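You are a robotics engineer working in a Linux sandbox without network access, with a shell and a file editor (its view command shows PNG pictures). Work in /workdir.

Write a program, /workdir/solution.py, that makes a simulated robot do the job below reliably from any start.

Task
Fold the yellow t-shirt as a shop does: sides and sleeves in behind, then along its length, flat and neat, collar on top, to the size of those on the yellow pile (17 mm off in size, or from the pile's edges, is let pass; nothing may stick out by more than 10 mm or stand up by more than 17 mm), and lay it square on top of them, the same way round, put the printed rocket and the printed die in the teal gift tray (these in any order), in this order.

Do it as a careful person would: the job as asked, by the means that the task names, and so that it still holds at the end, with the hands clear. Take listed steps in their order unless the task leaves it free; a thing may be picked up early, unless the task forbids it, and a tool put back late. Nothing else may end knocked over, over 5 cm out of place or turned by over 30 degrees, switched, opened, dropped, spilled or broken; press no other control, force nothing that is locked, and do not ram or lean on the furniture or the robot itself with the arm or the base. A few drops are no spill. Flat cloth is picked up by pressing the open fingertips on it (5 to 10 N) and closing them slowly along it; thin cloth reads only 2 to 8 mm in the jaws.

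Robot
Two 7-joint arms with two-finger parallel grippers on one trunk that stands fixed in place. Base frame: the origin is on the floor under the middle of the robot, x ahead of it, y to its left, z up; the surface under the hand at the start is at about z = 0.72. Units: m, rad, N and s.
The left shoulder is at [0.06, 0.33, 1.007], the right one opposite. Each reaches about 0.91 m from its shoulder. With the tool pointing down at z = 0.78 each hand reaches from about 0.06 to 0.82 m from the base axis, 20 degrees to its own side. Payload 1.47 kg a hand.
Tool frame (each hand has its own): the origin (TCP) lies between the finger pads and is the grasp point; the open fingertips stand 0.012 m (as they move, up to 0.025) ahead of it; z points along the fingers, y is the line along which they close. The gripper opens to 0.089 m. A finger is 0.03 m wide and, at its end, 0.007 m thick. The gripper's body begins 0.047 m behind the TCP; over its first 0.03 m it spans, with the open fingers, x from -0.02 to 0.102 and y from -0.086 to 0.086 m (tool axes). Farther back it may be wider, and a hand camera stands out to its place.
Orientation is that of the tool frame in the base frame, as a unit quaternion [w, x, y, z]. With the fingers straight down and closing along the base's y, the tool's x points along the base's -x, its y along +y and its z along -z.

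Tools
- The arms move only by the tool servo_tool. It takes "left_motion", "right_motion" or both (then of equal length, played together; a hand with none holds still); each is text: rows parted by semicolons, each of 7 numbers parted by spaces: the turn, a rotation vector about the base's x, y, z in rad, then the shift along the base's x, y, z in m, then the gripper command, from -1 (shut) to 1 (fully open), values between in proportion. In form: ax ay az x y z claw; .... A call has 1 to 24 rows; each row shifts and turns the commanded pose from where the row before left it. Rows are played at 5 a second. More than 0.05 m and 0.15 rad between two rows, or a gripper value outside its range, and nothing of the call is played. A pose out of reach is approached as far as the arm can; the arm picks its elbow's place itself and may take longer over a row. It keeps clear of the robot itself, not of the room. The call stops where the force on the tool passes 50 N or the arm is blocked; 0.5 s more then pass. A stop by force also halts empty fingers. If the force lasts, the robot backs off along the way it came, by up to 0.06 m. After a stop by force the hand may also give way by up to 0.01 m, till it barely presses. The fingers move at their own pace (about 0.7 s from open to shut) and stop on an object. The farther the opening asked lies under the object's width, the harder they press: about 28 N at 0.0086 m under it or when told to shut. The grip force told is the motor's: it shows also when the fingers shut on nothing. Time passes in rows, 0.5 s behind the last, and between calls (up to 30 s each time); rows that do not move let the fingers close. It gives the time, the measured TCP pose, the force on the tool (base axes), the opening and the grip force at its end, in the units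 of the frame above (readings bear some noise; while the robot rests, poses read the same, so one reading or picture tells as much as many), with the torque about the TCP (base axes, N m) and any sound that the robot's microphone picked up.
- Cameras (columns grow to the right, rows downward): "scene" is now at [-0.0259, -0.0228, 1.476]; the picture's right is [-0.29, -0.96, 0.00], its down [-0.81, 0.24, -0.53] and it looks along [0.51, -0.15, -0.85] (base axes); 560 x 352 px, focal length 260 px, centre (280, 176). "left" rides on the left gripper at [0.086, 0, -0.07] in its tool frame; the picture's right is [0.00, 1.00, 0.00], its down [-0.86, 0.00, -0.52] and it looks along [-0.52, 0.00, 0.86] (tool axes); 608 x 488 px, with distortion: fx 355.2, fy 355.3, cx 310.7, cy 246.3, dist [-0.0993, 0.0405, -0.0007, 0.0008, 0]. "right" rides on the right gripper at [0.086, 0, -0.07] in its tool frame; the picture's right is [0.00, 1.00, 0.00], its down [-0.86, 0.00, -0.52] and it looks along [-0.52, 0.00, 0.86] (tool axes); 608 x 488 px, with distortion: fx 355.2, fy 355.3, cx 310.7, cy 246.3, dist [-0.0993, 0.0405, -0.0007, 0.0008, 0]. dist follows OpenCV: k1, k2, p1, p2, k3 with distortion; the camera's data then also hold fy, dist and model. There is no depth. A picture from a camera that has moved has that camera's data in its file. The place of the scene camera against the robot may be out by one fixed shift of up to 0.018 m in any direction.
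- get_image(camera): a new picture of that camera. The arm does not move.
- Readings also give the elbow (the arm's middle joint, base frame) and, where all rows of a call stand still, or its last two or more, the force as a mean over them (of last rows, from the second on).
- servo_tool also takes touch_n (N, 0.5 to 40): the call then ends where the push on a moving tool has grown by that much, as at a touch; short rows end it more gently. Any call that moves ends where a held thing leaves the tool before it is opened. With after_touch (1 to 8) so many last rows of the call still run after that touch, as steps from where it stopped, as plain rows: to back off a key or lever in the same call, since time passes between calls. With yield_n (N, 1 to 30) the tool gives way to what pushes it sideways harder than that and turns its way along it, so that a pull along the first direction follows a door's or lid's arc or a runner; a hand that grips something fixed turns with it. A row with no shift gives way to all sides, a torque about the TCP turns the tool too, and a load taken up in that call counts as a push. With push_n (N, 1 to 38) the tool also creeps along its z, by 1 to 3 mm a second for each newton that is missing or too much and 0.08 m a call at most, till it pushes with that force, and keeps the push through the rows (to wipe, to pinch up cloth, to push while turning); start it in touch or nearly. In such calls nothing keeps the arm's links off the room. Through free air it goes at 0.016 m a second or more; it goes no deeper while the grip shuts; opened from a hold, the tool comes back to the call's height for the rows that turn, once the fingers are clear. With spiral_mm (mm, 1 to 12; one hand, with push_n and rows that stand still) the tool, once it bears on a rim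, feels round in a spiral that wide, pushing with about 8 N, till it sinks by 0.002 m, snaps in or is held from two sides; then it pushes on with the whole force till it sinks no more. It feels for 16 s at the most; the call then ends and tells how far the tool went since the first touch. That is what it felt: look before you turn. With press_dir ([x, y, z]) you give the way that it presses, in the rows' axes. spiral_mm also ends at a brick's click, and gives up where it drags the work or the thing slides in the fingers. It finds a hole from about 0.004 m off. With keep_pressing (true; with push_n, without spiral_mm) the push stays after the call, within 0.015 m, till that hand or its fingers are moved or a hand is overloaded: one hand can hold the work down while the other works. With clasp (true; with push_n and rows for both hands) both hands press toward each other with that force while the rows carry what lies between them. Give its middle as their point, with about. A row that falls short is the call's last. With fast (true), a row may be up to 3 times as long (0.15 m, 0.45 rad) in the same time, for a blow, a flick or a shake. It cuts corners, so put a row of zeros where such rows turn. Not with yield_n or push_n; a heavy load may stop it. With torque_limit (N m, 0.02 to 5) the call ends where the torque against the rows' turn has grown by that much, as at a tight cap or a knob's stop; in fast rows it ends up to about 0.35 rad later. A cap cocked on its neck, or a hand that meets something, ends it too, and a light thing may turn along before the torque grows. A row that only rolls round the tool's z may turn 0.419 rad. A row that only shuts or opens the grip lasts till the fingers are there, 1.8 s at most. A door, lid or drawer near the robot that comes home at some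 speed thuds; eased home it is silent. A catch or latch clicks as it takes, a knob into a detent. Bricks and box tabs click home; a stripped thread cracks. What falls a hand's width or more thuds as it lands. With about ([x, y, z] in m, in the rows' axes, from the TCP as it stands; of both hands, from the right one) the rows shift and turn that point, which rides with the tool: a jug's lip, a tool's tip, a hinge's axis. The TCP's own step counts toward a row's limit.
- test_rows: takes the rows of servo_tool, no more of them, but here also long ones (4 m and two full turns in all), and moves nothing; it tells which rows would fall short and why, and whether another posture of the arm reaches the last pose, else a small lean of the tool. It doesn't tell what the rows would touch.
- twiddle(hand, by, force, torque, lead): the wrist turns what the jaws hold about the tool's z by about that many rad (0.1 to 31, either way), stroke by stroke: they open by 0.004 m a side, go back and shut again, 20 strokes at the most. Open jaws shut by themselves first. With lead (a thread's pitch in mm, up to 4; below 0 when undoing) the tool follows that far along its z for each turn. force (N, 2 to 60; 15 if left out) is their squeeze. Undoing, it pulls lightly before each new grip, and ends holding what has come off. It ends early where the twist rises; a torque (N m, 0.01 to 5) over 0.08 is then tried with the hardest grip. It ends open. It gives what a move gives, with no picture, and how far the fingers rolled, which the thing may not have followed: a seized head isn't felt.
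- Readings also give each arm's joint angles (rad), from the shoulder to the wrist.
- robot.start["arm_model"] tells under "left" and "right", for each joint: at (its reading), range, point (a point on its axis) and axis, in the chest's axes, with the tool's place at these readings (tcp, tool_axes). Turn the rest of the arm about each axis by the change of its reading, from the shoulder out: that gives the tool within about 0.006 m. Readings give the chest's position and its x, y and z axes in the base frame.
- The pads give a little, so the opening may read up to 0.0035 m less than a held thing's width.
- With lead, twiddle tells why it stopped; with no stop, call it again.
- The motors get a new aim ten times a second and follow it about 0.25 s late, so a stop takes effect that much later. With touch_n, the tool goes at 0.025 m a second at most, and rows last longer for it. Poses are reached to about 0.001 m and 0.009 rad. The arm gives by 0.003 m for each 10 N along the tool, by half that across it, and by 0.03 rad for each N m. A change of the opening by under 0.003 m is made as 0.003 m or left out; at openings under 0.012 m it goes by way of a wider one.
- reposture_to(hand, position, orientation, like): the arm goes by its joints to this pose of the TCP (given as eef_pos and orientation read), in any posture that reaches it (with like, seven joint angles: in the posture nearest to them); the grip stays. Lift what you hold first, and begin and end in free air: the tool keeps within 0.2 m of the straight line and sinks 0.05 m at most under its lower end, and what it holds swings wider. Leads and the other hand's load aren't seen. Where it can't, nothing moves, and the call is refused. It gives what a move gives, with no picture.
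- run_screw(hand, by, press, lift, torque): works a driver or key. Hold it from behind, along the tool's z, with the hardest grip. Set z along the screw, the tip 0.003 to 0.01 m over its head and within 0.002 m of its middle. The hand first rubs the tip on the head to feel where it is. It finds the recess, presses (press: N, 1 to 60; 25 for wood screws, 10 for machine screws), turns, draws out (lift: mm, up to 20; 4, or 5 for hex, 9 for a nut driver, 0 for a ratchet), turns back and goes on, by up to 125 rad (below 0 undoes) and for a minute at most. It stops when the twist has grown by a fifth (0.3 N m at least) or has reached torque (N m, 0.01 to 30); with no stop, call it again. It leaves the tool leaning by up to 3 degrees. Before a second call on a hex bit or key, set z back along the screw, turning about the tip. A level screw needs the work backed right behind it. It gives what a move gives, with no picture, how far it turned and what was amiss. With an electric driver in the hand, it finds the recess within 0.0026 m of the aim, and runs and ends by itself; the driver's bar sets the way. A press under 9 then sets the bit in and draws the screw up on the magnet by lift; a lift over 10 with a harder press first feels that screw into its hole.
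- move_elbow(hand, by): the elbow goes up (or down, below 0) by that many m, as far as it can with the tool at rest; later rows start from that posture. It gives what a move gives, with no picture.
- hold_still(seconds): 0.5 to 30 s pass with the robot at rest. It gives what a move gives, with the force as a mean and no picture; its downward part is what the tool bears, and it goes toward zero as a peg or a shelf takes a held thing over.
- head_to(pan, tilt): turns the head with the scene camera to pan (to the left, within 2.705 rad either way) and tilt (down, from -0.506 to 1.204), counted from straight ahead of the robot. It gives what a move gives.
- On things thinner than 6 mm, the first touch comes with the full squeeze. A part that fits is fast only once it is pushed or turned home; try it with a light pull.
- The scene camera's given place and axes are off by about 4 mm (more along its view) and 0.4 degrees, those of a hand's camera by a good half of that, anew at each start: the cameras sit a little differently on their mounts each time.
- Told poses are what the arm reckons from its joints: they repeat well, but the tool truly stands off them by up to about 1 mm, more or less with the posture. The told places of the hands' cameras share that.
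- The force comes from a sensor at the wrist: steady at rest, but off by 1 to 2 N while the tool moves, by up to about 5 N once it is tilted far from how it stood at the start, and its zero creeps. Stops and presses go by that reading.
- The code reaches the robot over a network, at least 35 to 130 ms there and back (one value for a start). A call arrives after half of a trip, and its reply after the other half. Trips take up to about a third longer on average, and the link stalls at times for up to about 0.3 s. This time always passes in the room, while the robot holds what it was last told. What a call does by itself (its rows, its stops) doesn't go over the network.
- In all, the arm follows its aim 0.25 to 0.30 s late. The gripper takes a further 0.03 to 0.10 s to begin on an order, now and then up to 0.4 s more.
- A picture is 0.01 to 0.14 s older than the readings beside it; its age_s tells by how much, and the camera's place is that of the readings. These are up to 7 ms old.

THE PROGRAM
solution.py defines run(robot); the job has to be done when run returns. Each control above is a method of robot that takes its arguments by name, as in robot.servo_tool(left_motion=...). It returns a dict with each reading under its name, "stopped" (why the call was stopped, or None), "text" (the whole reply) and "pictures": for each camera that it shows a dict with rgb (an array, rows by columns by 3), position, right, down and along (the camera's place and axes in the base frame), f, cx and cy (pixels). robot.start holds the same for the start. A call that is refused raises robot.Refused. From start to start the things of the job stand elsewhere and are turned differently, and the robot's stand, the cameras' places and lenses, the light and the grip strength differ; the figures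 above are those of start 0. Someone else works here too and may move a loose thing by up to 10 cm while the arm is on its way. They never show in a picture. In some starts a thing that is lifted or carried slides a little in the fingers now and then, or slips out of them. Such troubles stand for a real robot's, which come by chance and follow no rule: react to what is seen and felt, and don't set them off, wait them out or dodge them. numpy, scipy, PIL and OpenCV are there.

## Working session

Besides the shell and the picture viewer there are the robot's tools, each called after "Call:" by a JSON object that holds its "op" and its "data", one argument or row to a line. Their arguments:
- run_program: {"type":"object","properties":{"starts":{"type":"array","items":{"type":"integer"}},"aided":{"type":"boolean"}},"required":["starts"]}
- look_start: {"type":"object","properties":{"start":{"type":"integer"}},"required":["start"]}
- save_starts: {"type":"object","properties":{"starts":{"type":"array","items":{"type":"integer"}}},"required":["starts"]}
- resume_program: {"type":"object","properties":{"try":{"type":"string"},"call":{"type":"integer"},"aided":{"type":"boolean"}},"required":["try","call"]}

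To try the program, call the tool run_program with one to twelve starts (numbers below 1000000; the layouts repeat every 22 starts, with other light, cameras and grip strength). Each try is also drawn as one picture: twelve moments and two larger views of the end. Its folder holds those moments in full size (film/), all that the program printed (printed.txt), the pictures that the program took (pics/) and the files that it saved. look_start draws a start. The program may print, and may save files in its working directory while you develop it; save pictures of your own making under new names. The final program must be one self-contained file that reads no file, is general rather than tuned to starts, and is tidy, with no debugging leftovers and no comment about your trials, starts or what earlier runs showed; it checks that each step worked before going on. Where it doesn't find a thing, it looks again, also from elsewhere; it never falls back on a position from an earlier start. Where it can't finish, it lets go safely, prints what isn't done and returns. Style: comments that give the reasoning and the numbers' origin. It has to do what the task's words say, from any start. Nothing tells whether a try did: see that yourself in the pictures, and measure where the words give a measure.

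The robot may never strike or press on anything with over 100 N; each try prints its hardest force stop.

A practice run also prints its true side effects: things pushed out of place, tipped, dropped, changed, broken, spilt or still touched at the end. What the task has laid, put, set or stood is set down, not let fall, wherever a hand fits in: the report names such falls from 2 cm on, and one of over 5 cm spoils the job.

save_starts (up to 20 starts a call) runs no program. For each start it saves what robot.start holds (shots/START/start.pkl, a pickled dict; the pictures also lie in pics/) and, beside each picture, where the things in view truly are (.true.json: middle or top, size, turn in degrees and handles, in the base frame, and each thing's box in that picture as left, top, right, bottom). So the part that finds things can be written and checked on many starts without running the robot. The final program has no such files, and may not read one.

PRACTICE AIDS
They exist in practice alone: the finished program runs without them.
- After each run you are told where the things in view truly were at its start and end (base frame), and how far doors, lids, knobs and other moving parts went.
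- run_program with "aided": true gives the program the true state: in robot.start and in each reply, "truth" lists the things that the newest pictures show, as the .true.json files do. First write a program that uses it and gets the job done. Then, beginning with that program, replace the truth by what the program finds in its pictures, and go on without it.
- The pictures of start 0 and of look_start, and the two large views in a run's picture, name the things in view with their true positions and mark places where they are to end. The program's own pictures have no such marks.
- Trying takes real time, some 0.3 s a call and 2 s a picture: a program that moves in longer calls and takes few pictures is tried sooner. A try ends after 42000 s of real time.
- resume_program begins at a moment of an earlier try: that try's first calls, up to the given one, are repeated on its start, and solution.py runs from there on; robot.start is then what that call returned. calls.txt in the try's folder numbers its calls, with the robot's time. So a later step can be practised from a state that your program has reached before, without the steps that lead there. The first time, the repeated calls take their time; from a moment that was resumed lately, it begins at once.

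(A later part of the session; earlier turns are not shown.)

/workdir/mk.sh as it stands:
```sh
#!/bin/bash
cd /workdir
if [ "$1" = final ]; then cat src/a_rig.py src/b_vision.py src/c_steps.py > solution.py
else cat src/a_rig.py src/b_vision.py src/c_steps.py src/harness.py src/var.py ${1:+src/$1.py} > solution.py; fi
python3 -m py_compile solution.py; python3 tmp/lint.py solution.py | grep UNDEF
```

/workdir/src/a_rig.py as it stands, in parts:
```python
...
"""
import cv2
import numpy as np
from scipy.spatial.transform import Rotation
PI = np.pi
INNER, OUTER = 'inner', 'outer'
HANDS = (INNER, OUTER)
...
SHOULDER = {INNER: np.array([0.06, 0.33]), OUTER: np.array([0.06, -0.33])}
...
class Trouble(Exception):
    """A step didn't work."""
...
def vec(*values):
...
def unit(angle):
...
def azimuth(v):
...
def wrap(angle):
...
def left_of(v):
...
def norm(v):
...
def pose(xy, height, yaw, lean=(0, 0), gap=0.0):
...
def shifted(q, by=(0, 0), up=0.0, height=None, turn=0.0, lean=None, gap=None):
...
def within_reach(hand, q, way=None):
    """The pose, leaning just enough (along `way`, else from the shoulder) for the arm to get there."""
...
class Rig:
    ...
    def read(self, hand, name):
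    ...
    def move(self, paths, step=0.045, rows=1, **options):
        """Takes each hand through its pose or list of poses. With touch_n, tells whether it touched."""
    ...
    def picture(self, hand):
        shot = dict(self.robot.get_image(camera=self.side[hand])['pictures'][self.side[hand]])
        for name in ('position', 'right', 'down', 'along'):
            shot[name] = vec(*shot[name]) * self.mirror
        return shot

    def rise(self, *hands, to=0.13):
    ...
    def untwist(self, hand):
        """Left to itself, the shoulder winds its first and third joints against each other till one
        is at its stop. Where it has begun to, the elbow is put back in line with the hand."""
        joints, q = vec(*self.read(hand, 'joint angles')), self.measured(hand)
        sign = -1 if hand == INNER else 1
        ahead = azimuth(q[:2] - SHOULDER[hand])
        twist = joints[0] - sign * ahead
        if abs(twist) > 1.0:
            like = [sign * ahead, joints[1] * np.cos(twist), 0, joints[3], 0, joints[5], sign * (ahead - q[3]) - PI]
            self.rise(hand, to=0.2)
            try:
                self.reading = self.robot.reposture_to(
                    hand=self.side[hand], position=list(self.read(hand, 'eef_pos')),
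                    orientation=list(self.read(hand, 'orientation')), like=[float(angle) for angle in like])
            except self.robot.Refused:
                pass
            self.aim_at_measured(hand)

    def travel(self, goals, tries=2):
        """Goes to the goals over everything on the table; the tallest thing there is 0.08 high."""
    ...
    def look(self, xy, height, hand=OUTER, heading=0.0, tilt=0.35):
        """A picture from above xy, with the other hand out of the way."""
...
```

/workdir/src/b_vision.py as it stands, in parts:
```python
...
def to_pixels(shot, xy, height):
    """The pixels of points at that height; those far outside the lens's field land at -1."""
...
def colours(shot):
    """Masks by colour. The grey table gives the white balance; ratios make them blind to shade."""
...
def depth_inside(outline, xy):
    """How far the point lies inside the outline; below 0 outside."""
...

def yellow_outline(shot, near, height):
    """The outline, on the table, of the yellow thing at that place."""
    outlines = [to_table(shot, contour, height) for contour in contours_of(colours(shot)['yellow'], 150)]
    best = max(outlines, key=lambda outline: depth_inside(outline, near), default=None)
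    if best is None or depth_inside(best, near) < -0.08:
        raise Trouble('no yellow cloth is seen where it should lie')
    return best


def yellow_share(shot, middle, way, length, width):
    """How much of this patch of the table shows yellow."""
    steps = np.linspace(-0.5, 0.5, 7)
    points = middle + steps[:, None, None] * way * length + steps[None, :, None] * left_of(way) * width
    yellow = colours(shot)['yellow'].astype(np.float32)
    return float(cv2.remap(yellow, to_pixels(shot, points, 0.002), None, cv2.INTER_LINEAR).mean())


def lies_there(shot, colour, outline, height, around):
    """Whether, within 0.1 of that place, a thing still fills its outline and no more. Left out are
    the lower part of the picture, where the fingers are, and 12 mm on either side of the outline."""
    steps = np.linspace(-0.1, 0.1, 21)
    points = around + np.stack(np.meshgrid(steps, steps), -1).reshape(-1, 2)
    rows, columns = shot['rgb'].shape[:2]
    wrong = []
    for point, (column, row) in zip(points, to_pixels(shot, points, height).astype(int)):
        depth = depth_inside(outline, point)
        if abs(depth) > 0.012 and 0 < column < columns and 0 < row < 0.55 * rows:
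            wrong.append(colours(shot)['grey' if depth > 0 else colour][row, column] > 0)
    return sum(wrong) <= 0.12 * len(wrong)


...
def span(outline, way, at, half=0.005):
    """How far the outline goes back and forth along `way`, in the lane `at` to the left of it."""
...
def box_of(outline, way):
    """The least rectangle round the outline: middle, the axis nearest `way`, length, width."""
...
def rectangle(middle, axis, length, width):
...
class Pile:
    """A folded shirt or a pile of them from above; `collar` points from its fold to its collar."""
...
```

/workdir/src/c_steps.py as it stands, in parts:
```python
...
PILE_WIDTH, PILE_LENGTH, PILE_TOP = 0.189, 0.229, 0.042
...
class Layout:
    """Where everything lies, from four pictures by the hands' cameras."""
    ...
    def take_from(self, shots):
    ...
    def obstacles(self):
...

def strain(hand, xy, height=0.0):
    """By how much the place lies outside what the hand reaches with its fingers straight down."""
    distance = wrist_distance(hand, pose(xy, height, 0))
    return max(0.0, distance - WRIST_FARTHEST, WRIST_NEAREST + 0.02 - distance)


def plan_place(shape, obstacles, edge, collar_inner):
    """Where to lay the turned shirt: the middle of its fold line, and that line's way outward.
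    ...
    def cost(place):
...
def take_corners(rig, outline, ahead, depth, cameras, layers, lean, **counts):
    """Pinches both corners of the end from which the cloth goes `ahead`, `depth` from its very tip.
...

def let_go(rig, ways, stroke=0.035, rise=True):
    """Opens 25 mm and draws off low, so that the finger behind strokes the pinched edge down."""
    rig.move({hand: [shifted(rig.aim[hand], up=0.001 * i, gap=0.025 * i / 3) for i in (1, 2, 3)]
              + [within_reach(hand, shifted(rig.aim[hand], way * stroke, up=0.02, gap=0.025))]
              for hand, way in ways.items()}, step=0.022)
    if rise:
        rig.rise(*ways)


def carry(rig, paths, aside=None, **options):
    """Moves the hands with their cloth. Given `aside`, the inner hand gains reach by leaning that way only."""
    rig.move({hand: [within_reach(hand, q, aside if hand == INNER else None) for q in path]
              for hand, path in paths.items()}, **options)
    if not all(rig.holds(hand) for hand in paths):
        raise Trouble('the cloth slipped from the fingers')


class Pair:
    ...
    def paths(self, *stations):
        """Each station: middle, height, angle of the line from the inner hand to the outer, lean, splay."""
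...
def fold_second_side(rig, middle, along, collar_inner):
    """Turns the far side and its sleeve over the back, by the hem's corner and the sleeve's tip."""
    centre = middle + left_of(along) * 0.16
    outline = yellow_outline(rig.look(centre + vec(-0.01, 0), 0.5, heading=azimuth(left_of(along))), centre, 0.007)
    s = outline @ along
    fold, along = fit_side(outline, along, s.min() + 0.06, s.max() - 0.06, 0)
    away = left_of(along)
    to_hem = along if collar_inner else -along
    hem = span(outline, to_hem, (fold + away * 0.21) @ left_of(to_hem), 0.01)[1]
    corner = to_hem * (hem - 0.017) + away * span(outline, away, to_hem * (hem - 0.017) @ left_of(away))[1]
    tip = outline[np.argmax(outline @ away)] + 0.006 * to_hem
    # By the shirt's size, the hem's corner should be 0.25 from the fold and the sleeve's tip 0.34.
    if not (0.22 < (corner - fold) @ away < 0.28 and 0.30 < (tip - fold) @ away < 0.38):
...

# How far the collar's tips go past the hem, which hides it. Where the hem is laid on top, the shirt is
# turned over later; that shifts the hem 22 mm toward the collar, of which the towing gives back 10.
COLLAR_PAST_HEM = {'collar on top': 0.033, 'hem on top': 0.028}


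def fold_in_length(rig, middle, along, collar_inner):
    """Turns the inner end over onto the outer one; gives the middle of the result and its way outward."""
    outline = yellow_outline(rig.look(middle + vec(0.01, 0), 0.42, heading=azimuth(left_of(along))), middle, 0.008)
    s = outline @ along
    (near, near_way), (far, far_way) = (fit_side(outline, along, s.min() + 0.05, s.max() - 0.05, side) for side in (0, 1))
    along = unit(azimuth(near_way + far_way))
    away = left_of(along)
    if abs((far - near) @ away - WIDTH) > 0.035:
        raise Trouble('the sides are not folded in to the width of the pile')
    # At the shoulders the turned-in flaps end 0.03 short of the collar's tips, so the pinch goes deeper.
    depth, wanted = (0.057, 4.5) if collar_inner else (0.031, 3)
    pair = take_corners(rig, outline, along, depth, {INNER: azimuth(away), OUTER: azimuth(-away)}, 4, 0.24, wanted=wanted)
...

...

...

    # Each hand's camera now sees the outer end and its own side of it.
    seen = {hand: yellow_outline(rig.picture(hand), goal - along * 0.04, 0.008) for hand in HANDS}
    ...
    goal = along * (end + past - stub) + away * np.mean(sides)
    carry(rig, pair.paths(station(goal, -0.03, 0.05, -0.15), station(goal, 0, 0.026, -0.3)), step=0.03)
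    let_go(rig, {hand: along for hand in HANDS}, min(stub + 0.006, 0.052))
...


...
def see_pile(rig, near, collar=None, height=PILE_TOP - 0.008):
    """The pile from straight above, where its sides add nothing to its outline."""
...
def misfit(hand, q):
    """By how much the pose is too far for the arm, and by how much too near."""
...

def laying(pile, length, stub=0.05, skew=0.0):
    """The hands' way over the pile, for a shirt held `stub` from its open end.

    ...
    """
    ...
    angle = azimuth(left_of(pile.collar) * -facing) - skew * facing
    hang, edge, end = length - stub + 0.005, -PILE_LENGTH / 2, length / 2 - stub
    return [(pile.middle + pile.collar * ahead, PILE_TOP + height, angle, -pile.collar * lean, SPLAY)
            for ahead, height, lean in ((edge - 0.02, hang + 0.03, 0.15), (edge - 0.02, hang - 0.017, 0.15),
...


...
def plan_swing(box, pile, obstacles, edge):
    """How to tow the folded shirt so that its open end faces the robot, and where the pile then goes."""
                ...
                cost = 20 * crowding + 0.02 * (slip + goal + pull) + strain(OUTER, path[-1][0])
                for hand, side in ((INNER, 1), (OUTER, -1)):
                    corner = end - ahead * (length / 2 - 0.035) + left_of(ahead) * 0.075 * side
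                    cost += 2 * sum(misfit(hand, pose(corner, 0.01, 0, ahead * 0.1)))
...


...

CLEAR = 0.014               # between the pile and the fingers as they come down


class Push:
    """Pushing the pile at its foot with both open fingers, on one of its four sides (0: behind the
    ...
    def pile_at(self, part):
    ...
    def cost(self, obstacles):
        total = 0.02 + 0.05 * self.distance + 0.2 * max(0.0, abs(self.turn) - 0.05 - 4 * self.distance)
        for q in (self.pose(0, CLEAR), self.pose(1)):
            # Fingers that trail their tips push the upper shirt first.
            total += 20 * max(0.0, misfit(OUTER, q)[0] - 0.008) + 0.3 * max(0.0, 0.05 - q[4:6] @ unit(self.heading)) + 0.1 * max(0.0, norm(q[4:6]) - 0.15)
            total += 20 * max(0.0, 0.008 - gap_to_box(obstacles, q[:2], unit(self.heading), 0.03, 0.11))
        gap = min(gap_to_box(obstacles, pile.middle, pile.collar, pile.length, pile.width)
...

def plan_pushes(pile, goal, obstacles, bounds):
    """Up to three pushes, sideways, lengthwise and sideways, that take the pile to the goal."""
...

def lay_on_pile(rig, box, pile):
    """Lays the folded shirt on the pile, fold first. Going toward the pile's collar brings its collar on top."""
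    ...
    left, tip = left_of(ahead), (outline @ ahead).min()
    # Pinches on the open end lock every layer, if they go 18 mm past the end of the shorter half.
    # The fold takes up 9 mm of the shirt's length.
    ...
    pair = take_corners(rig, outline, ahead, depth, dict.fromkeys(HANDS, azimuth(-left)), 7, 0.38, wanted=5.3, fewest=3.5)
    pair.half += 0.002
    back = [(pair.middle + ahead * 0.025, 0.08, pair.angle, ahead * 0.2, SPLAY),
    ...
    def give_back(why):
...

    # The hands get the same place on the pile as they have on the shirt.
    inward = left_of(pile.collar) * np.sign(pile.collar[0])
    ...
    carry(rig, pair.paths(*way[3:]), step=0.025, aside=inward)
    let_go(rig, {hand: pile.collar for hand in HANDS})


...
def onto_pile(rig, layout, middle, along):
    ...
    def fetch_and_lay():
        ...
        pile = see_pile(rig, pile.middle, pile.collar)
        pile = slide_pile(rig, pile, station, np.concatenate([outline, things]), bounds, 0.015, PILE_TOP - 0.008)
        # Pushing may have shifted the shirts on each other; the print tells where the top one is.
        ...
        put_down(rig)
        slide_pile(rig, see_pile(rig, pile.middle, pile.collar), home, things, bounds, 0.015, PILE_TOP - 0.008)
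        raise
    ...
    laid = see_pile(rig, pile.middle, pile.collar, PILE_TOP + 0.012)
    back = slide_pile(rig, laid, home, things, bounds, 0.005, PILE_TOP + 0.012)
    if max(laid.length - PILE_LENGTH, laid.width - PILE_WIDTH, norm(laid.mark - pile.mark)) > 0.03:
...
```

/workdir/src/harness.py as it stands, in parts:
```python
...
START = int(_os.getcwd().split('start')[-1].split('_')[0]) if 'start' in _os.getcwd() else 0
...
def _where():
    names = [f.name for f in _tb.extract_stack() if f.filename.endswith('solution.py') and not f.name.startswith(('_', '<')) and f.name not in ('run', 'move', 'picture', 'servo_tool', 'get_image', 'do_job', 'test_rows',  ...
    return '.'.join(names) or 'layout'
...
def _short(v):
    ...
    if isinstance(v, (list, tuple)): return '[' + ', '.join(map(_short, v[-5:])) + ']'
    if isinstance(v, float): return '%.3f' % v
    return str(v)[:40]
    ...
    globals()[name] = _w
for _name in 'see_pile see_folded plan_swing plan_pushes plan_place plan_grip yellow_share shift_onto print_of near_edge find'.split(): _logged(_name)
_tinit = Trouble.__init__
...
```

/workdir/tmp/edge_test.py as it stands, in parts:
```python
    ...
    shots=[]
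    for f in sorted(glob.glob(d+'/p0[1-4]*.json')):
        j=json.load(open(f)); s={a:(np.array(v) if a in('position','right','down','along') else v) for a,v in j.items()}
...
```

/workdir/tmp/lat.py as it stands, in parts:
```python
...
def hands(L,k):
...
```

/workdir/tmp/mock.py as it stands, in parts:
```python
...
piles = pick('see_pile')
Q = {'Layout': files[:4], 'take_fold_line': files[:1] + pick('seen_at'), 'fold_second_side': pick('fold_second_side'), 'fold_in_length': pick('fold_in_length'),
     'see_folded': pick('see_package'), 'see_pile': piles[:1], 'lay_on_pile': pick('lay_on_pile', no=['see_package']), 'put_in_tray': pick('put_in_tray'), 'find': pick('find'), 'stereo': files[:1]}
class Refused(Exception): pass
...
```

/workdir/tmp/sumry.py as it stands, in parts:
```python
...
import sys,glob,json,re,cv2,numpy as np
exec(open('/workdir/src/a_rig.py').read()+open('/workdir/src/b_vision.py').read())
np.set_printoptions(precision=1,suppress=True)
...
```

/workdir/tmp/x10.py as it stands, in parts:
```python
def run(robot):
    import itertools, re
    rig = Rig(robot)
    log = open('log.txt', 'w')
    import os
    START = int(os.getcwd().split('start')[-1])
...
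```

```bash
cd /workdir; cp src/c_steps.py tmp/c_steps_r018.py; cat > tmp/edit19.py <<'E'
import re
def sub(path, pairs):
    s = open(path).read()
    for a, b in pairs:
        assert s.count(a) == 1, (s.count(a), a)
        s = s.replace(a, b)
    open(path, 'w').write(s)
def between(path, a, b):
    s = open(path).read(); i = s.index(a); return s[i:s.index(b, i)]

A, B, C = '/workdir/src/a_rig.py', '/workdir/src/b_vision.py', '/workdir/src/c_steps.py'
sub(A, [("import cv2\n", "import itertools\n\nimport cv2\n"),
        ("        if abs(twist) > 1.0:\n", "        if abs(twist) > 1.0 or abs(np.sin(twist) * joints[1]) > 0.7:\n"),
        ("is at its stop. Where it has begun to, the elbow is put back in line with the hand.",
         "is at its stop, or swings the elbow far out. Where it has begun to, the elbow is put back in\n        line with the hand.")])
sub(B, [(between(B, "def yellow_share", "def lies_there"),
'''def yellow_area(shot, middle, way, length, width):
    """How much of this patch of the table shows yellow."""
    steps = np.linspace(-0.5, 0.5, 61)
    points = middle + steps[:, None, None] * way * length + steps[None, :, None] * left_of(way) * width
    yellow = colours(shot)['yellow'].astype(np.float32)
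    return length * width * float(cv2.remap(yellow, to_pixels(shot, points, 0.002), None, cv2.INTER_LINEAR).mean())


''')])
sub(C, [
(between(C, "def let_go", "def carry"),
'''def let_go(rig, ways, stroke=0.035, lift=0.02, rise=True):
    """Opens 25 mm and draws off low, so that the finger behind strokes the pinched edge down."""
    rig.move({hand: [shifted(rig.aim[hand], up=0.001 * i, gap=0.025 * i / 3) for i in (1, 2, 3)]
              + [within_reach(hand, shifted(rig.aim[hand], way * stroke, up=lift, gap=0.025))]
              for hand, way in ways.items()}, step=0.022)
    if rise:
        rig.rise(*ways)


'''),
(between(C, "# How far the collar's tips go past", "def fold_in_length"),
'''# How far the collar's tips go past the hem, which hides it. Where the hem is laid on top, the shirt is
# turned over later; that shifts the hem 22 mm toward the collar, of which the towing gives back 10.
COLLAR_PAST_HEM = {'collar on top': 0.04, 'hem on top': 0.046}
OP3 = {'short': 0.0, 'low': 0.0, 'taut': 0.0}


'''),
(between(C, "    depth, wanted = (0.057", "    # Each hand's camera now sees"),
'''    depth = 0.057 if collar_inner else 0.031
    pair = take_corners(rig, outline, along, depth, {INNER: azimuth(away), OUTER: azimuth(-away)}, 4, 0.24, wanted=3.3)
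    pair.half += OP3['taut']
    start = pair.middle
    stub = start @ along - (outline @ along).min()
    skew = wrap(pair.angle - azimuth(-away))

    def station(base, ahead, height, over, lean=0.0, splay=0.1):
        """`over` goes from -1 to 1 as the end turns over, which mirrors the line of the hands."""
        return base + along * ahead, height, azimuth(-away) - skew * over, along * lean, splay

    # Drawing the shirt inward first brings its outer end within the inner hand's reach. The raised
    # half then hangs slack, which keeps the sleeves inside it.
    carry(rig, pair.paths(station(start, -0.01, 0.07, -1), station(start, -0.06, 0.135, -1),
                          station(start, -0.14, 0.17, -1, 0, 0.15)), step=0.035)
    goal = start + along * ((0.17 if collar_inner else 0.162) - OP3['short'])
    top = (0.2 if collar_inner else 0.192) - OP3['low']
    carry(rig, pair.paths(station(goal, -0.25, top, 0), station(goal, -0.18, top - 0.024, 0.3),
                          station(goal, -0.11, 0.1 - OP3['low'], 1)), step=0.04)

'''),
("station(goal, -0.03, 0.05, -0.15), station(goal, 0, 0.026, -0.3))", "station(goal, -0.03, 0.05, 1, -0.15), station(goal, 0, 0.026, 1, -0.3))"),
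("def laying(pile, length, stub=0.05, skew=0.0):", "def laying(pile, length, stub=0.075, skew=0.0):"),
("-PILE_LENGTH / 2, length / 2 - stub\n", "-PILE_LENGTH / 2, length / 2 - stub + 0.003\n"),
("corner = end - ahead * (length / 2 - 0.035)", "corner = end - ahead * (length / 2 - 0.05)"),
(between(C, "def plan_pushes", "def lay_on_pile"),
'''def next_push(pile, goal, obstacles, bounds, tolerance):
    """The first of up to three pushes, sideways, lengthwise and on sideways, that take the pile to the
    goal, or None. An error of `tolerance` weighs as much as one easy push; a hard one has to mend more."""
    turn = wrap(azimuth(goal.collar) - azimuth(pile.collar))
    plans = []
    for early in np.linspace(0, 1, 11):     # the part of the sideways way that is gone first
        lengths = vec(1, 1, 1)
        for _ in range(6):                  # each push takes the share of the turn that its length is of the whole
            shares = (abs(lengths) + 1e-6) / (abs(lengths) + 1e-6).sum()
            angles = azimuth(pile.collar) + turn * (np.cumsum(shares) - shares / 2) + (PI / 2, 0, PI / 2)
            lengths = np.linalg.solve([np.cos(angles), np.sin(angles), (1 - early, 0, -early)],
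                                      [*(goal.middle - pile.middle), 0])
        legs = [(side + 2 * (length < 0), abs(length), turn * share)
                for side, length, share in zip((1, 0, 1), lengths, shares)]
        costs, at = [], pile
        for leg in legs:
            push = Push(at, *leg)
            at = push.pile_at(1)
            costs.append(push.cost(obstacles) + 20 * np.maximum(bounds - at.middle, 0).sum())
        for made in itertools.product((False, True), repeat=3):
            left = np.where(made, 0, lengths)
            error = np.hypot(left[0] + left[2], left[1])
            plans.append((np.dot(made, costs) + EASY_PUSH * (error / tolerance) ** 2,
                          next(itertools.compress(legs, made), None)))
    leg = min(plans, key=lambda plan: plan[0])[1]
    return leg and Push(pile, *leg)


def make_push(rig, push, slack):
    """Comes down behind the pile, farther back if the fingers land on it, and pushes."""
    for back in (CLEAR, 2 * CLEAR, 3 * CLEAR):
        start = push.pose(0, back)
        rig.travel({OUTER: start})
        rig.move({OUTER: shifted(start, up=0.06)})
        if not rig.move({OUTER: start}, step=0.03, touch_n=6):
            break
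    else:
        raise Trouble('the hand finds no room behind the pile')
    rig.move({OUTER: [push.pose(0, 0.006)] + [push.pose(i / 4, -slack) for i in range(5)] + [push.pose(1, 0.015)]},
             step=0.02)


def slide_pile(rig, pile, goal, obstacles, bounds, tolerance, height=PILE_TOP - 0.008):
    """Pushes the pile to the goal, looking after each push; gives where it then stands."""
    slack = np.zeros(4)     # for each side, by how much the last push there fell short
    for _ in range(9):
        push = next_push(pile, goal, obstacles, bounds, tolerance)
        if push is None:
            break
        way = unit(push.heading + push.turn)
        try:
            make_push(rig, push, slack[push.side])
            expected = push.pile_at(1)
        except OutOfReach:      # the look that follows puts the arm in a better posture
            expected = push.pile_at(np.clip((rig.aim[OUTER] - push.pose(0))[:2] @ way / push.distance, 0, 1))
        rig.rise(OUTER, to=0.15)
        pile = see_pile(rig, expected.middle, expected.collar, height)
        slack[push.side] += np.clip((expected.middle - pile.middle) @ way, -0.012, 0.012)
    return pile


'''),
("CLEAR = 0.014               # between the pile and the fingers as they come down\n",
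 "CLEAR = 0.014               # between the pile and the fingers as they come down\nEASY_PUSH = 0.02            # the cost of a push that is short and well within reach\n"),
("total = 0.02 + 0.05 * self.distance", "total = EASY_PUSH + 0.05 * self.distance"),
("""            total += 20 * max(0.0, misfit(OUTER, q)[0] - 0.008) + 0.3 * max(0.0, 0.05 - q[4:6] @ unit(self.heading)) + 0.1 * max(0.0, norm(q[4:6]) - 0.15)
""", """            total += 0.3 * max(0.0, 0.05 - q[4:6] @ unit(self.heading)) + 0.1 * max(0.0, norm(q[4:6]) - 0.15)
            total += 20 * max(0.0, misfit(OUTER, q)[0] - 0.008)
"""),
(between(C, "    # Pinches on the open end lock", "    pair.half += 0.002"),
'''    # Pinches on the open end lock every layer if they go well past the hem: it may lie 20 mm farther in
    # than it was laid. Jaws that are over 0.06 wide also keep the tilted hand's lower finger on the table.
    depth = COLLAR_PAST_HEM['hem on top'] + 0.037 if pile.collar[0] > 0 else COLLAR_PAST_HEM['collar on top'] + 0.032
    # Both cameras face outward: facing inward, the inner one would end under its forearm.
    cameras = dict.fromkeys(HANDS, azimuth(-left))
    pair = take_corners(rig, outline, ahead, depth, cameras, 7, 0.38, wanted=5.7, fewest=3.5)
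'''),
(between(C, "    for hand, side in ((INNER, 1), (OUTER, -1)):\n        corner = ahead * (tip", "    # The hands get the same place"),
'''    # The outer camera sees in under the lifted end. A missed shoulder shows there as 3 square cm or more.
    under = ahead * (tip + 0.0225) + left * (middle @ left)
    if yellow_area(rig.picture(OUTER), under, ahead, 0.045, PILE_WIDTH) > 1.2e-4:
        give_back('a layer of the folded shirt stayed on the table')

'''),
("    let_go(rig, {hand: pile.collar for hand in HANDS})\n",
 "    # These deep pinches take a long, low stroke to unroll.\n    let_go(rig, {hand: pile.collar for hand in HANDS}, 0.06, 0.01)\n"),
("np.concatenate([outline, things]), bounds, 0.015, PILE_TOP - 0.008)", "np.concatenate([outline, things]), bounds, 0.017)"),
("home, things, bounds, 0.015, PILE_TOP - 0.008)", "home, things, bounds, 0.015)"),
("home, things, bounds, 0.005, PILE_TOP + 0.012)", "home, things, bounds, 0.007, PILE_TOP + 0.012)"),
])
sub('/workdir/src/harness.py', [("plan_pushes plan_place plan_grip yellow_share", "next_push plan_place plan_grip yellow_area")])
E
python3 tmp/edit19.py; grep -n "def see_pile" -A18 src/c_steps.py
```

```text
425:def see_pile(rig, near, collar=None, height=PILE_TOP - 0.008):
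426-    """The pile from straight above, where its sides add nothing to its outline."""
427-    for _ in range(3):
428-        shot = rig.look(near, 0.38, heading=azimuth(near - SHOULDER[OUTER]), tilt=0.45)
429-        outline = yellow_outline(shot, near, height)
430-        middle = box_of(outline, unit(0))[0]
431-        if norm(middle - near) < 0.03:
432-            break
433-        near = middle
434-    mark = print_of(shot, outline, height)
435-    if mark is None:
436-        raise Trouble('no print is seen on top of the pile')
437-    # The neck leaves the collar's end bare, so the print lies toward the fold.
438-    return Pile(*box_of(outline, middle - mark if collar is None else collar), mark)
439-
440-
441-def see_folded(rig, middle, way):
442-    """The folded shirt on the table: its outline, and its box, whose axis lies nearest to `way`."""
443-    shot = rig.look(middle + vec(0.01, 0), 0.36, heading=azimuth(middle - SHOULDER[OUTER]), tilt=0.4)
```

```bash
cd /workdir; cat > tmp/edit19b.py <<'E'
exec(open('/workdir/tmp/edit19.py').read().split("A, B, C =")[0]); A, B, C = '/workdir/src/a_rig.py', '/workdir/src/b_vision.py', '/workdir/src/c_steps.py'
sub(B, [("def yellow_outline(shot, near, height):", "def yellow_outline(shot, near, height, within=0.08):"),
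        ("depth_inside(best, near) < -0.08", "depth_inside(best, near) < -within")])
sub(C, [
("def strain(hand", '''def see_cloth(rig, near, height, camera, heading, tilt=0.35):
    """A picture of the cloth at that place, from the height `camera`, and its outline. Where it isn't,
    a wide look from higher up and nearer the robot's middle tells where to go."""
    shot = rig.look(near + vec(0.005, 0), camera, OUTER, heading, tilt)
    try:
        return shot, yellow_outline(shot, near, height)
    except Trouble:
        near = yellow_outline(rig.look((near + vec(0.45, -0.3)) / 2, 0.55), near, height, 0.25).mean(0)
    shot = rig.look(near, camera, OUTER, heading, tilt)
    return shot, yellow_outline(shot, near, height)


def strain(hand'''),
("""    centre = middle + left_of(along) * 0.16
    outline = yellow_outline(rig.look(centre + vec(-0.01, 0), 0.5, heading=azimuth(left_of(along))), centre, 0.007)
""", """    outline = see_cloth(rig, middle + left_of(along) * 0.145, 0.007, 0.5, azimuth(left_of(along)))[1]
"""),
("""    outline = yellow_outline(rig.look(middle + vec(0.01, 0), 0.42, heading=azimuth(left_of(along))), middle, 0.008)
""", """    outline = see_cloth(rig, middle, 0.008, 0.42, azimuth(left_of(along)))[1]
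"""),
("""        shot = rig.look(near, 0.38, heading=azimuth(near - SHOULDER[OUTER]), tilt=0.45)
        outline = yellow_outline(shot, near, height)
""", """        shot, outline = see_cloth(rig, near, height, 0.38, azimuth(near - SHOULDER[OUTER]), 0.45)
"""),
("""    shot = rig.look(middle + vec(0.01, 0), 0.36, heading=azimuth(middle - SHOULDER[OUTER]), tilt=0.4)
    outline = yellow_outline(shot, middle, 0.009)
""", """    outline = see_cloth(rig, middle, 0.009, 0.36, azimuth(middle - SHOULDER[OUTER]), 0.4)[1]
"""),
])
sub(C, [("rig.look(near + vec(0.005, 0), camera", "rig.look(near, camera"),
        ("see_cloth(rig, middle + left_of(along) * 0.145,", "see_cloth(rig, middle + left_of(along) * 0.15,"),
        ("see_cloth(rig, middle, 0.008, 0.42", "see_cloth(rig, middle + vec(0.01, 0), 0.008, 0.42"),
        ("see_cloth(rig, middle, 0.009, 0.36", "see_cloth(rig, middle + vec(0.01, 0), 0.009, 0.36")])
sub('/workdir/src/harness.py', [("'attempt', 'fetch_and_lay')", "'attempt', 'fetch_and_lay', 'see_cloth')")])
E
python3 tmp/edit19b.py
cat > tmp/push_sim.py <<'E'
"""offline: plan place, swing, station and simulate slide_pile with noise on the 22 layouts"""
import sys,glob,json,cv2,numpy as np,time,pickle,os
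exec(''.join(open('/workdir/src/'+f).read() for f in ('a_rig.py','b_vision.py','c_steps.py')))
np.set_printoptions(precision=3,suppress=True,linewidth=170)
def load(f):
    j=json.load(open(f)); s={a:(np.array(v) if a in('position','right','down','along') else v) for a,v in j.items()}
    s['rgb']=cv2.imread(f[:-5]+'.png')[:,:,::-1]; return s
seen={}
for d in sorted(glob.glob('/workdir/runs/0[0-9][0-9]_*')):
    if len(glob.glob(d+'/p0[1-4]*.json'))==4 and int(d.split('/')[-1][:3])>=9 and int(d.split('/')[-1][:3]) not in (15,16): seen[int(d.split('start')[-1])%22]=d
rng=np.random.default_rng(1)
def sim(pile,goal,obs,bounds,tol):
    log=[]
    for _ in range(9):
        p=next_push(pile,goal,obs,bounds,tol)
        if p is None: break
        e=p.pile_at(1); w=unit(p.heading+p.turn); big=min(1,p.distance/.15)
        pile=Pile(e.middle-w*rng.normal(.003+.006*big,.002+.006*big)+left_of(w)*rng.normal(0,.002+.008*big),unit(azimuth(e.collar)+rng.normal(0,.04)),.218,.179)
        log.append('%d:%.0f(%.2f)'%(p.side,1e3*p.distance,p.cost(obs)))
    return pile,' '.join(log)+' err %.0f %.0fd'%(1e3*norm(pile.middle-goal.middle),np.degrees(wrap(azimuth(pile.collar)-azimuth(goal.collar))))
for lay,d in sorted(seen.items()):
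    if len(sys.argv)>1 and str(lay) not in sys.argv[1].split(','): continue
    shots=[load(f) for f in sorted(glob.glob(d+'/p0[1-4]*.json'))]
    L=Layout.__new__(Layout); L.take_from(shots); m=1
    if L.pile.mean(0)[1]>0:
        m=-1
        for s in shots: s.update({n:s[n]*(1,-1,1) for n in ('position','right','down','along')})
        L.take_from(shots)
    L.things={k:v for k,v in L.things.items() if v is not None}
    shirt=L.shirt; t0=time.time()
    line = shirt.middle + 0.1; near, far = span(shirt.outline, shirt.axis, line); across = line - shirt.outline @ shirt.inward
    shape = np.stack([shirt.outline @ shirt.axis - (near + far) / 2, np.where(across > 0, across, -0.07)], 1)
    middle, along = plan_place(shape, L.obstacles(), L.edge, not shirt.collar_far)
    b=box_of(L.pile,unit(0 if shirt.collar_far else PI)); home=Pile(b[0],b[1],0.218,0.179)
    t=[t for s in shots for t in s['truth'] or [] if 'folded' in t['name']]
    if t:
        t=max(t,key=lambda t:t['centre'][2]); c=unit(np.radians(t['yaw']+90))*(1,m); home=Pile(vec(*t['centre'][:2])*(1,m),c*np.sign(c[0])*(1 if shirt.collar_far else -1),0.218,0.179)
    ln=.243 if shirt.collar_far else .232
    box=(middle - along * 0.0 + left_of(along) * 0.09-along*(.055),-along,ln,0.186)
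    path,station=plan_swing(box,home,L.obstacles(),L.edge)
    hitch,h=path[-1]; pk=rectangle(hitch-unit(h)*(ln/2-.02),unit(h),ln,0.186)
    things=np.concatenate(list(L.things.values())); bounds=vec(L.edge+0.07,min(home.middle[1],-0.6)-0.01)
    t1=time.time(); p,a=sim(home,station,np.concatenate([pk,things]),bounds,.017); q,b=sim(p,home,things,bounds,.007)
    print('%2d'%lay,'F' if shirt.collar_far else 'N',home.middle,station.middle,'|',a,'|',b,'| t %.1f %.1f'%(t1-t0,time.time()-t1),flush=True)
E
python3 tmp/push_sim.py; grep -h "LOG see_folded" runs/018_start{73,107,75,105}/log.txt | cut -c1-150; grep -h "LOG plan_place" runs/018_start{73,107,75,105}/log.txt
```

```text
 0 F [ 0.498 -0.617] [ 0.41  -0.375] | 2:26(0.02) 1:254(0.03) err 6 1d | 3:249(0.03) 0:24(0.02) err 7 2d | t 1.3 0.3
 1 F [ 0.515 -0.597] [ 0.41  -0.375] | 2:66(0.02) 1:223(0.03) err 16 -1d | 3:211(0.03) 0:64(0.02) 3:10(0.02) 0:9(0.02) err 4 1d | t 1.4 0.4
 2 N [ 0.712 -0.476] [ 0.43 -0.33] | 0:280(0.35) 0:26(0.02) 3:75(0.02) 0:19(0.02) err 4 -2d | 1:81(0.02) 2:285(0.10) 2:12(0.02) err 8 1d | t 1.0 0.5
 3 N [ 0.728 -0.58 ] [ 0.43 -0.33] | 3:265(0.28) 0:259(0.14) 3:18(0.02) 0:19(0.02) err 6 -2d | 1:275(0.03) 2:255(0.03) 2:11(0.02) 1:8(0.02) err 3 -0d | t 1.0 0.4
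 4 N [ 0.604 -0.705] [ 0.41  -0.405] | 3:240(0.08) 0:171(0.05) 3:107(0.03) err 22 -3d | 1:293(0.03) 1:14(0.02) 2:113(0.03) 2:14(0.02) 1:10(0.02) err 5 -5d | t 1.4 0.4
 5 F [ 0.428 -0.584] [ 0.41  -0.375] | 1:210(0.03) err 15 2d | 2:10(0.02) 3:194(0.03) 3:16(0.02) 3:8(0.02) err 4 2d | t 0.9 0.2
 6 N [ 0.547 -0.636] [ 0.41  -0.375] | 0:82(0.03) 3:270(0.03) 0:21(0.02) err 14 -5d | 1:260(0.03) 1:13(0.02) 2:61(0.02) err 4 1d | t 0.9 0.3
 7 F [ 0.649 -0.649] [ 0.441 -0.375] | 1:259(0.03) 2:234(0.18) 1:64(0.02) err 8 -3d | 3:240(0.03) 3:18(0.02) 0:167(0.03) 0:14(0.02) err 8 -3d | t 1.4 0.3
 8 F [ 0.526 -0.617] [ 0.41  -0.375] | 2:105(0.03) 1:209(0.03) err 5 -5d | 3:205(0.03) 3:9(0.02) 0:112(0.03) 3:19(0.02) 0:13(0.02) err 4 0d | t 0.9 0.4
 9 N [ 0.669 -0.683] [ 0.41  -0.405] | 3:210(0.33) 0:149(0.03) 3:139(0.03) err 14 -2d | 1:261(0.03) 2:153(0.03) 1:94(0.02) 1:8(0.02) 2:15(0.02) 1:9(0.02) err 5 4d | t 1.7 0.5
10 N [ 0.464 -0.72 ] [ 0.41 -0.39] | 0:64(0.02) 3:307(0.04) err 18 -4d | 1:307(0.04) 1:23(0.02) 2:72(0.02) err 5 -3d | t 0.9 0.2
11 F [ 0.627 -0.606] [ 0.41  -0.375] | 2:203(0.14) 1:175(0.03) err 16 1d | 3:173(0.03) 0:190(0.03) 1:9(0.02) err 4 1d | t 1.2 0.3
12 F [ 0.473 -0.625] [ 0.41  -0.375] | 2:40(0.02) 1:241(0.03) 1:19(0.02) 2:18(0.02) err 7 -1d | 3:241(0.03) 0:19(0.02) err 2 -0d | t 0.8 0.3
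13 F [ 0.505 -0.588] [ 0.41  -0.375] | 2:63(0.02) 1:210(0.03) err 21 1d | 3:204(0.03) 0:53(0.02) 0:7(0.02) err 5 -3d | t 0.9 0.3
14 F [ 0.572 -0.583] [ 0.41  -0.375] | 2:124(0.04) 1:197(0.03) err 11 -3d | 3:197(0.03) 0:125(0.03) 1:8(0.02) 0:29(0.02) err 7 -2d | t 0.7 0.3
15 F [ 0.536 -0.601] [ 0.41 -0.36] | 1:271(0.03) err 10 -2d | 3:265(0.03) 0:8(0.02) 3:12(0.02) err 6 2d | t 0.7 0.2
16 N [ 0.632 -0.558] [ 0.41 -0.36] | 3:80(0.03) 0:127(0.03) 3:206(0.03) err 16 -1d | 1:260(0.03) 2:112(0.03) 2:17(0.02) err 7 3d | t 0.8 0.3
17 N [ 0.565 -0.685] [ 0.41  -0.375] | 3:99(0.02) 0:93(0.03) 3:224(0.03) err 6 -1d | 1:318(0.04) 2:96(0.02) err 7 -2d | t 1.7 0.3
18 F [ 0.475 -0.547] [ 0.41 -0.39] | 2:33(0.02) 1:161(0.03) 1:18(0.02) err 1 -0d | 3:162(0.03) 0:19(0.02) 3:9(0.02) err 6 1d | t 0.8 0.3
19 F [ 0.643 -0.67 ] [ 0.451 -0.375] | 1:239(0.21) 2:119(0.03) 1:121(0.03) err 5 1d | 3:293(0.03) 0:108(0.03) 3:56(0.02) 3:8(0.02) err 5 2d | t 0.7 0.4
20 N [ 0.648 -0.592] [ 0.43 -0.33] | 3:289(0.03) 0:246(0.12) 3:37(0.02) err 12 -4d | 1:243(0.03) 2:192(0.03) 1:9(0.02) err 8 2d | t 0.8 0.4
21 F [ 0.488 -0.609] [ 0.41 -0.39] | 1:229(0.03) 2:21(0.02) err 12 -2d | 3:222(0.03) 3:14(0.02) err 5 -4d | t 0.9 0.1
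LOG see_folded [pts([ 0.406 -0.163]), [[ 0.405 -0.17 ], [-0.074  0.997], 0.231, 0.192]]
LOG see_folded [pts([ 0.679 -0.164]), [[ 0.669 -0.166], [0.983 0.181], 0.239, 0.184]]
LOG see_folded [pts([ 0.678 -0.167]), [[ 0.668 -0.167], [0.984 0.178], 0.238, 0.184]]
LOG see_folded [pts([ 0.424 -0.068]), [[ 0.424 -0.072], [-0.122  0.992], 0.224, 0.188]]
LOG see_folded [pts([ 0.591 -0.099]), [[ 0.584 -0.101], [ 0.998 -0.06 ], 0.225, 0.191]]
LOG see_folded [pts([ 0.591 -0.099]), [[ 0.584 -0.101], [ 0.999 -0.054], 0.225, 0.192]]
LOG see_folded [pts([ 0.356 -0.21 ]), [[ 0.353 -0.217], [-0.229  0.973], 0.233, 0.189]]
LOG see_folded [pts([ 0.694 -0.2  ]), [[ 0.69  -0.198], [ 0.999 -0.046], 0.231, 0.187]]
LOG see_folded [pts([ 0.694 -0.2  ]), [[ 0.69  -0.198], [ 0.999 -0.044], 0.231, 0.188]]
LOG see_folded [pts([ 0.336 -0.225]), [[ 0.334 -0.232], [-0.237  0.972], 0.233, 0.192]]
LOG see_folded [pts([ 0.622 -0.201]), [[ 0.622 -0.205], [0.976 0.217], 0.223, 0.194]]
LOG see_folded [pts([ 0.624 -0.202]), [[ 0.622 -0.205], [0.976 0.219], 0.224, 0.194]]
LOG plan_place [[ 0.36  -0.276], [ 0.087 -0.996]]
LOG plan_place [[ 0.375 -0.188], [ 0.087 -0.996]]
LOG plan_place [[ 0.33  -0.324], [ 0.259 -0.966]]
LOG plan_place [[ 0.33 -0.34], [ 0.259 -0.966]]
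```

```bash
cd /workdir; for r in 017_start2 017_start47 017_start20 014_start9 014_start2; do echo == $r; grep -iE "push" runs/$r/log.txt | grep -v "n=" | cut -c1-200 | head -8; done; grep -E "^      o" runs/017_start2/log.txt | awk '{ if ($2=="[" && $3>0.78) print }' | sed 's/ T=.*//' | head -8
```

```text
== 017_start2
PUSHES 0.375 [(1, 0.06, 6), (0, 0.214, 22), (3, 0.188, 19)]
PUSHES 0.32 [(0, 0.216, 22), (3, 0.185, 19)]
PUSHES 0.029 [(3, 0.18, 19)]
PUSHES 0.042 [(0, 0.016, 2), (3, 0.015, 2)]
PUSHES 0.083 [(1, 0.18, -17), (2, 0.223, -21), (3, 0.065, -6)]
PUSHES 0.054 [(2, 0.226, -24), (3, 0.051, -5)]
PUSHES 0.044 [(2, 0.013, -1), (3, 0.057, -5)]
PUSHES 0.023 [(3, 0.059, -4)]
== 017_start47
PUSHES 0.435 [(3, 0.3, 7), (0, 0.23, 5), (3, 0.039, 1)]
PUSHES 0.214 [(0, 0.238, 8), (3, 0.03, 1)]
PUSHES 0.042 [(0, 0.006, 1), (3, 0.029, 3)]
PUSHES 0.043 [(3, 0.04, 4), (1, 0.012, 1)]
PUSHES 0.067 [(1, 0.328, -7), (2, 0.21, -5)]
PUSHES 0.051 [(1, 0.02, -1), (2, 0.204, -8)]
PUSHES 0.051 [(2, 0.2, -11), (1, 0.021, -1)]
PUSHES 0.041 [(1, 0.02, -2), (2, 0.01, -1)]
== 017_start20
PUSHES 0.14 [(3, 0.3, 16), (0, 0.209, 11), (3, 0.017, 1)]
PUSHES 0.12 [(0, 0.214, 14), (3, 0.018, 1)]
PUSHES 0.021 [(3, 0.019, 2)]
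PUSHES 0.061 [(1, 0.26, -14), (2, 0.167, -9)]
PUSHES 0.028 [(2, 0.169, -9)]
PUSHES 0.02 [(2, 0.009, 2)]
PUSHES 0.02 [(3, 0.005, 2)]
PUSHES 0.02 [(3, 0.006, 2)]
== 014_start9
PUSHES 0.38 [(3, 0.22, 5), (0, 0.177, 4), (3, 0.119, 3)]
PUSHES 0.067 [(0, 0.184, 7), (3, 0.113, 4)]
PUSHES 0.046 [(3, 0.1, 5), (0, 0.015, 1)]
PUSHES 0.042 [(0, 0.02, 3), (3, 0.01, 2)]
PUSHES 0.097 [(1, 0.26, -5), (2, 0.181, -3), (1, 0.058, -1)]
PUSHES 0.053 [(2, 0.178, -4), (1, 0.08, -2)]
PUSHES 0.024 [(1, 0.078, -1)]
PUSHES 0.041 [(1, 0.005, -1), (2, 0.006, -1)]
== 014_start2
PUSHES 0.384 [(1, 0.1, 9), (0, 0.204, 18), (3, 0.229, 21)]
PUSHES 0.294 [(0, 0.203, 18), (3, 0.229, 21)]
PUSHES 0.032 [(3, 0.231, 21)]
PUSHES 0.07 [(1, 0.114, -15), (2, 0.242, -31)]
PUSHES 0.065 [(1, 0.02, -3), (2, 0.243, -31)]
PUSHES 0.038 [(2, 0.239, -33)]
PUSHES 0.0 []
      o [ 0.836 -0.596  0.134 -3.55   0.431 -0.188] F=[0.0, 0.1, 1.5] o=0.0889 q=-0.2 1.1 -0.2 0.8 0.2 0.8 0.0
      o [ 0.835 -0.595  0.056 -3.559  0.377 -0.164] F=[0.0, -0.2, 0.1] o=0.0889 q=-0.2 1.3 -0.2 0.7 0.2 0.8 0.0
      o [ 0.835 -0.595 -0.004 -3.559  0.375 -0.162] F=[-0.3, -0.2, -0.2] o=0.0889 q=-0.3 1.4 -0.2 0.6 0.2 0.8 0.1
```

```bash
cd /workdir; cat > src/var.py <<'E'
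OP3.update([{}, {'short': .02, 'low': .01}, {'taut': .002}][START // 22 % 3])
_press = press_flat
def press_flat(rig, pile):
    rig.look(pile.middle, 0.36); _press(rig, pile)
E
sed -i "s/'see_folded': pick('see_package')/'see_folded': pick('see_package', 'see_folded')/; s/no=\['see_package'\]/no=['see_package', 'see_folded']/; s/'take_fold_line': files\[:1\] + pick('seen_at')/'take_fold_line': pick('take_fold_line') or files[:1] + pick('seen_at')/" tmp/mock.py
./mk.sh; python3 tmp/mock.py runs/018_start89; grep -E "TROUBLE|Error|LOG (next_push|yellow_area)" tmp/mock_start89/log.txt; python3 tmp/mock.py runs/018_start114;  grep -E "TROUBLE|Error|LOG (next_push|yellow_area)" tmp/mock_start114/log.txt
```

```text
  ( Missed the pile does not stand where it was seen ['lay_on_pile', 'give_back'] )
calls 185 time 300
LOG next_push Push(side 2 0.051 0.09)
LOG next_push Push(side 1 0.224 0.40)
LOG next_push None
LOG yellow_area 0.000
TROUBLE Missed ('the pile does not stand where it was seen',) onto_pile.lay_on_pile.give_back
LOG next_push None
LOG yellow_area 0.000
LOG next_push Push(side 3 0.224 -0.40)
LOG next_push Push(side 0 0.051 -0.09)
LOG next_push None
  ( Missed a layer of the folded shirt stayed on the table ['lay_on_pile', 'give_back'] )
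calls 181 time 298
LOG next_push Push(side 3 0.288 0.16)
LOG next_push Push(side 0 0.237 0.14)
LOG next_push None
LOG yellow_area 0.003
TROUBLE Missed ('a layer of the folded shirt stayed on the table',) onto_pile.lay_on_pile.give_back
LOG next_push None
LOG yellow_area 0.000
LOG next_push Push(side 1 0.252 -0.17)
LOG next_push Push(side 2 0.199 -0.13)
LOG next_push None
```

```bash
cd /workdir; sed -i "s/return '%.3f' % v/return '%.4f' % v/" src/harness.py; ./mk.sh
```

```text
(no output)
```

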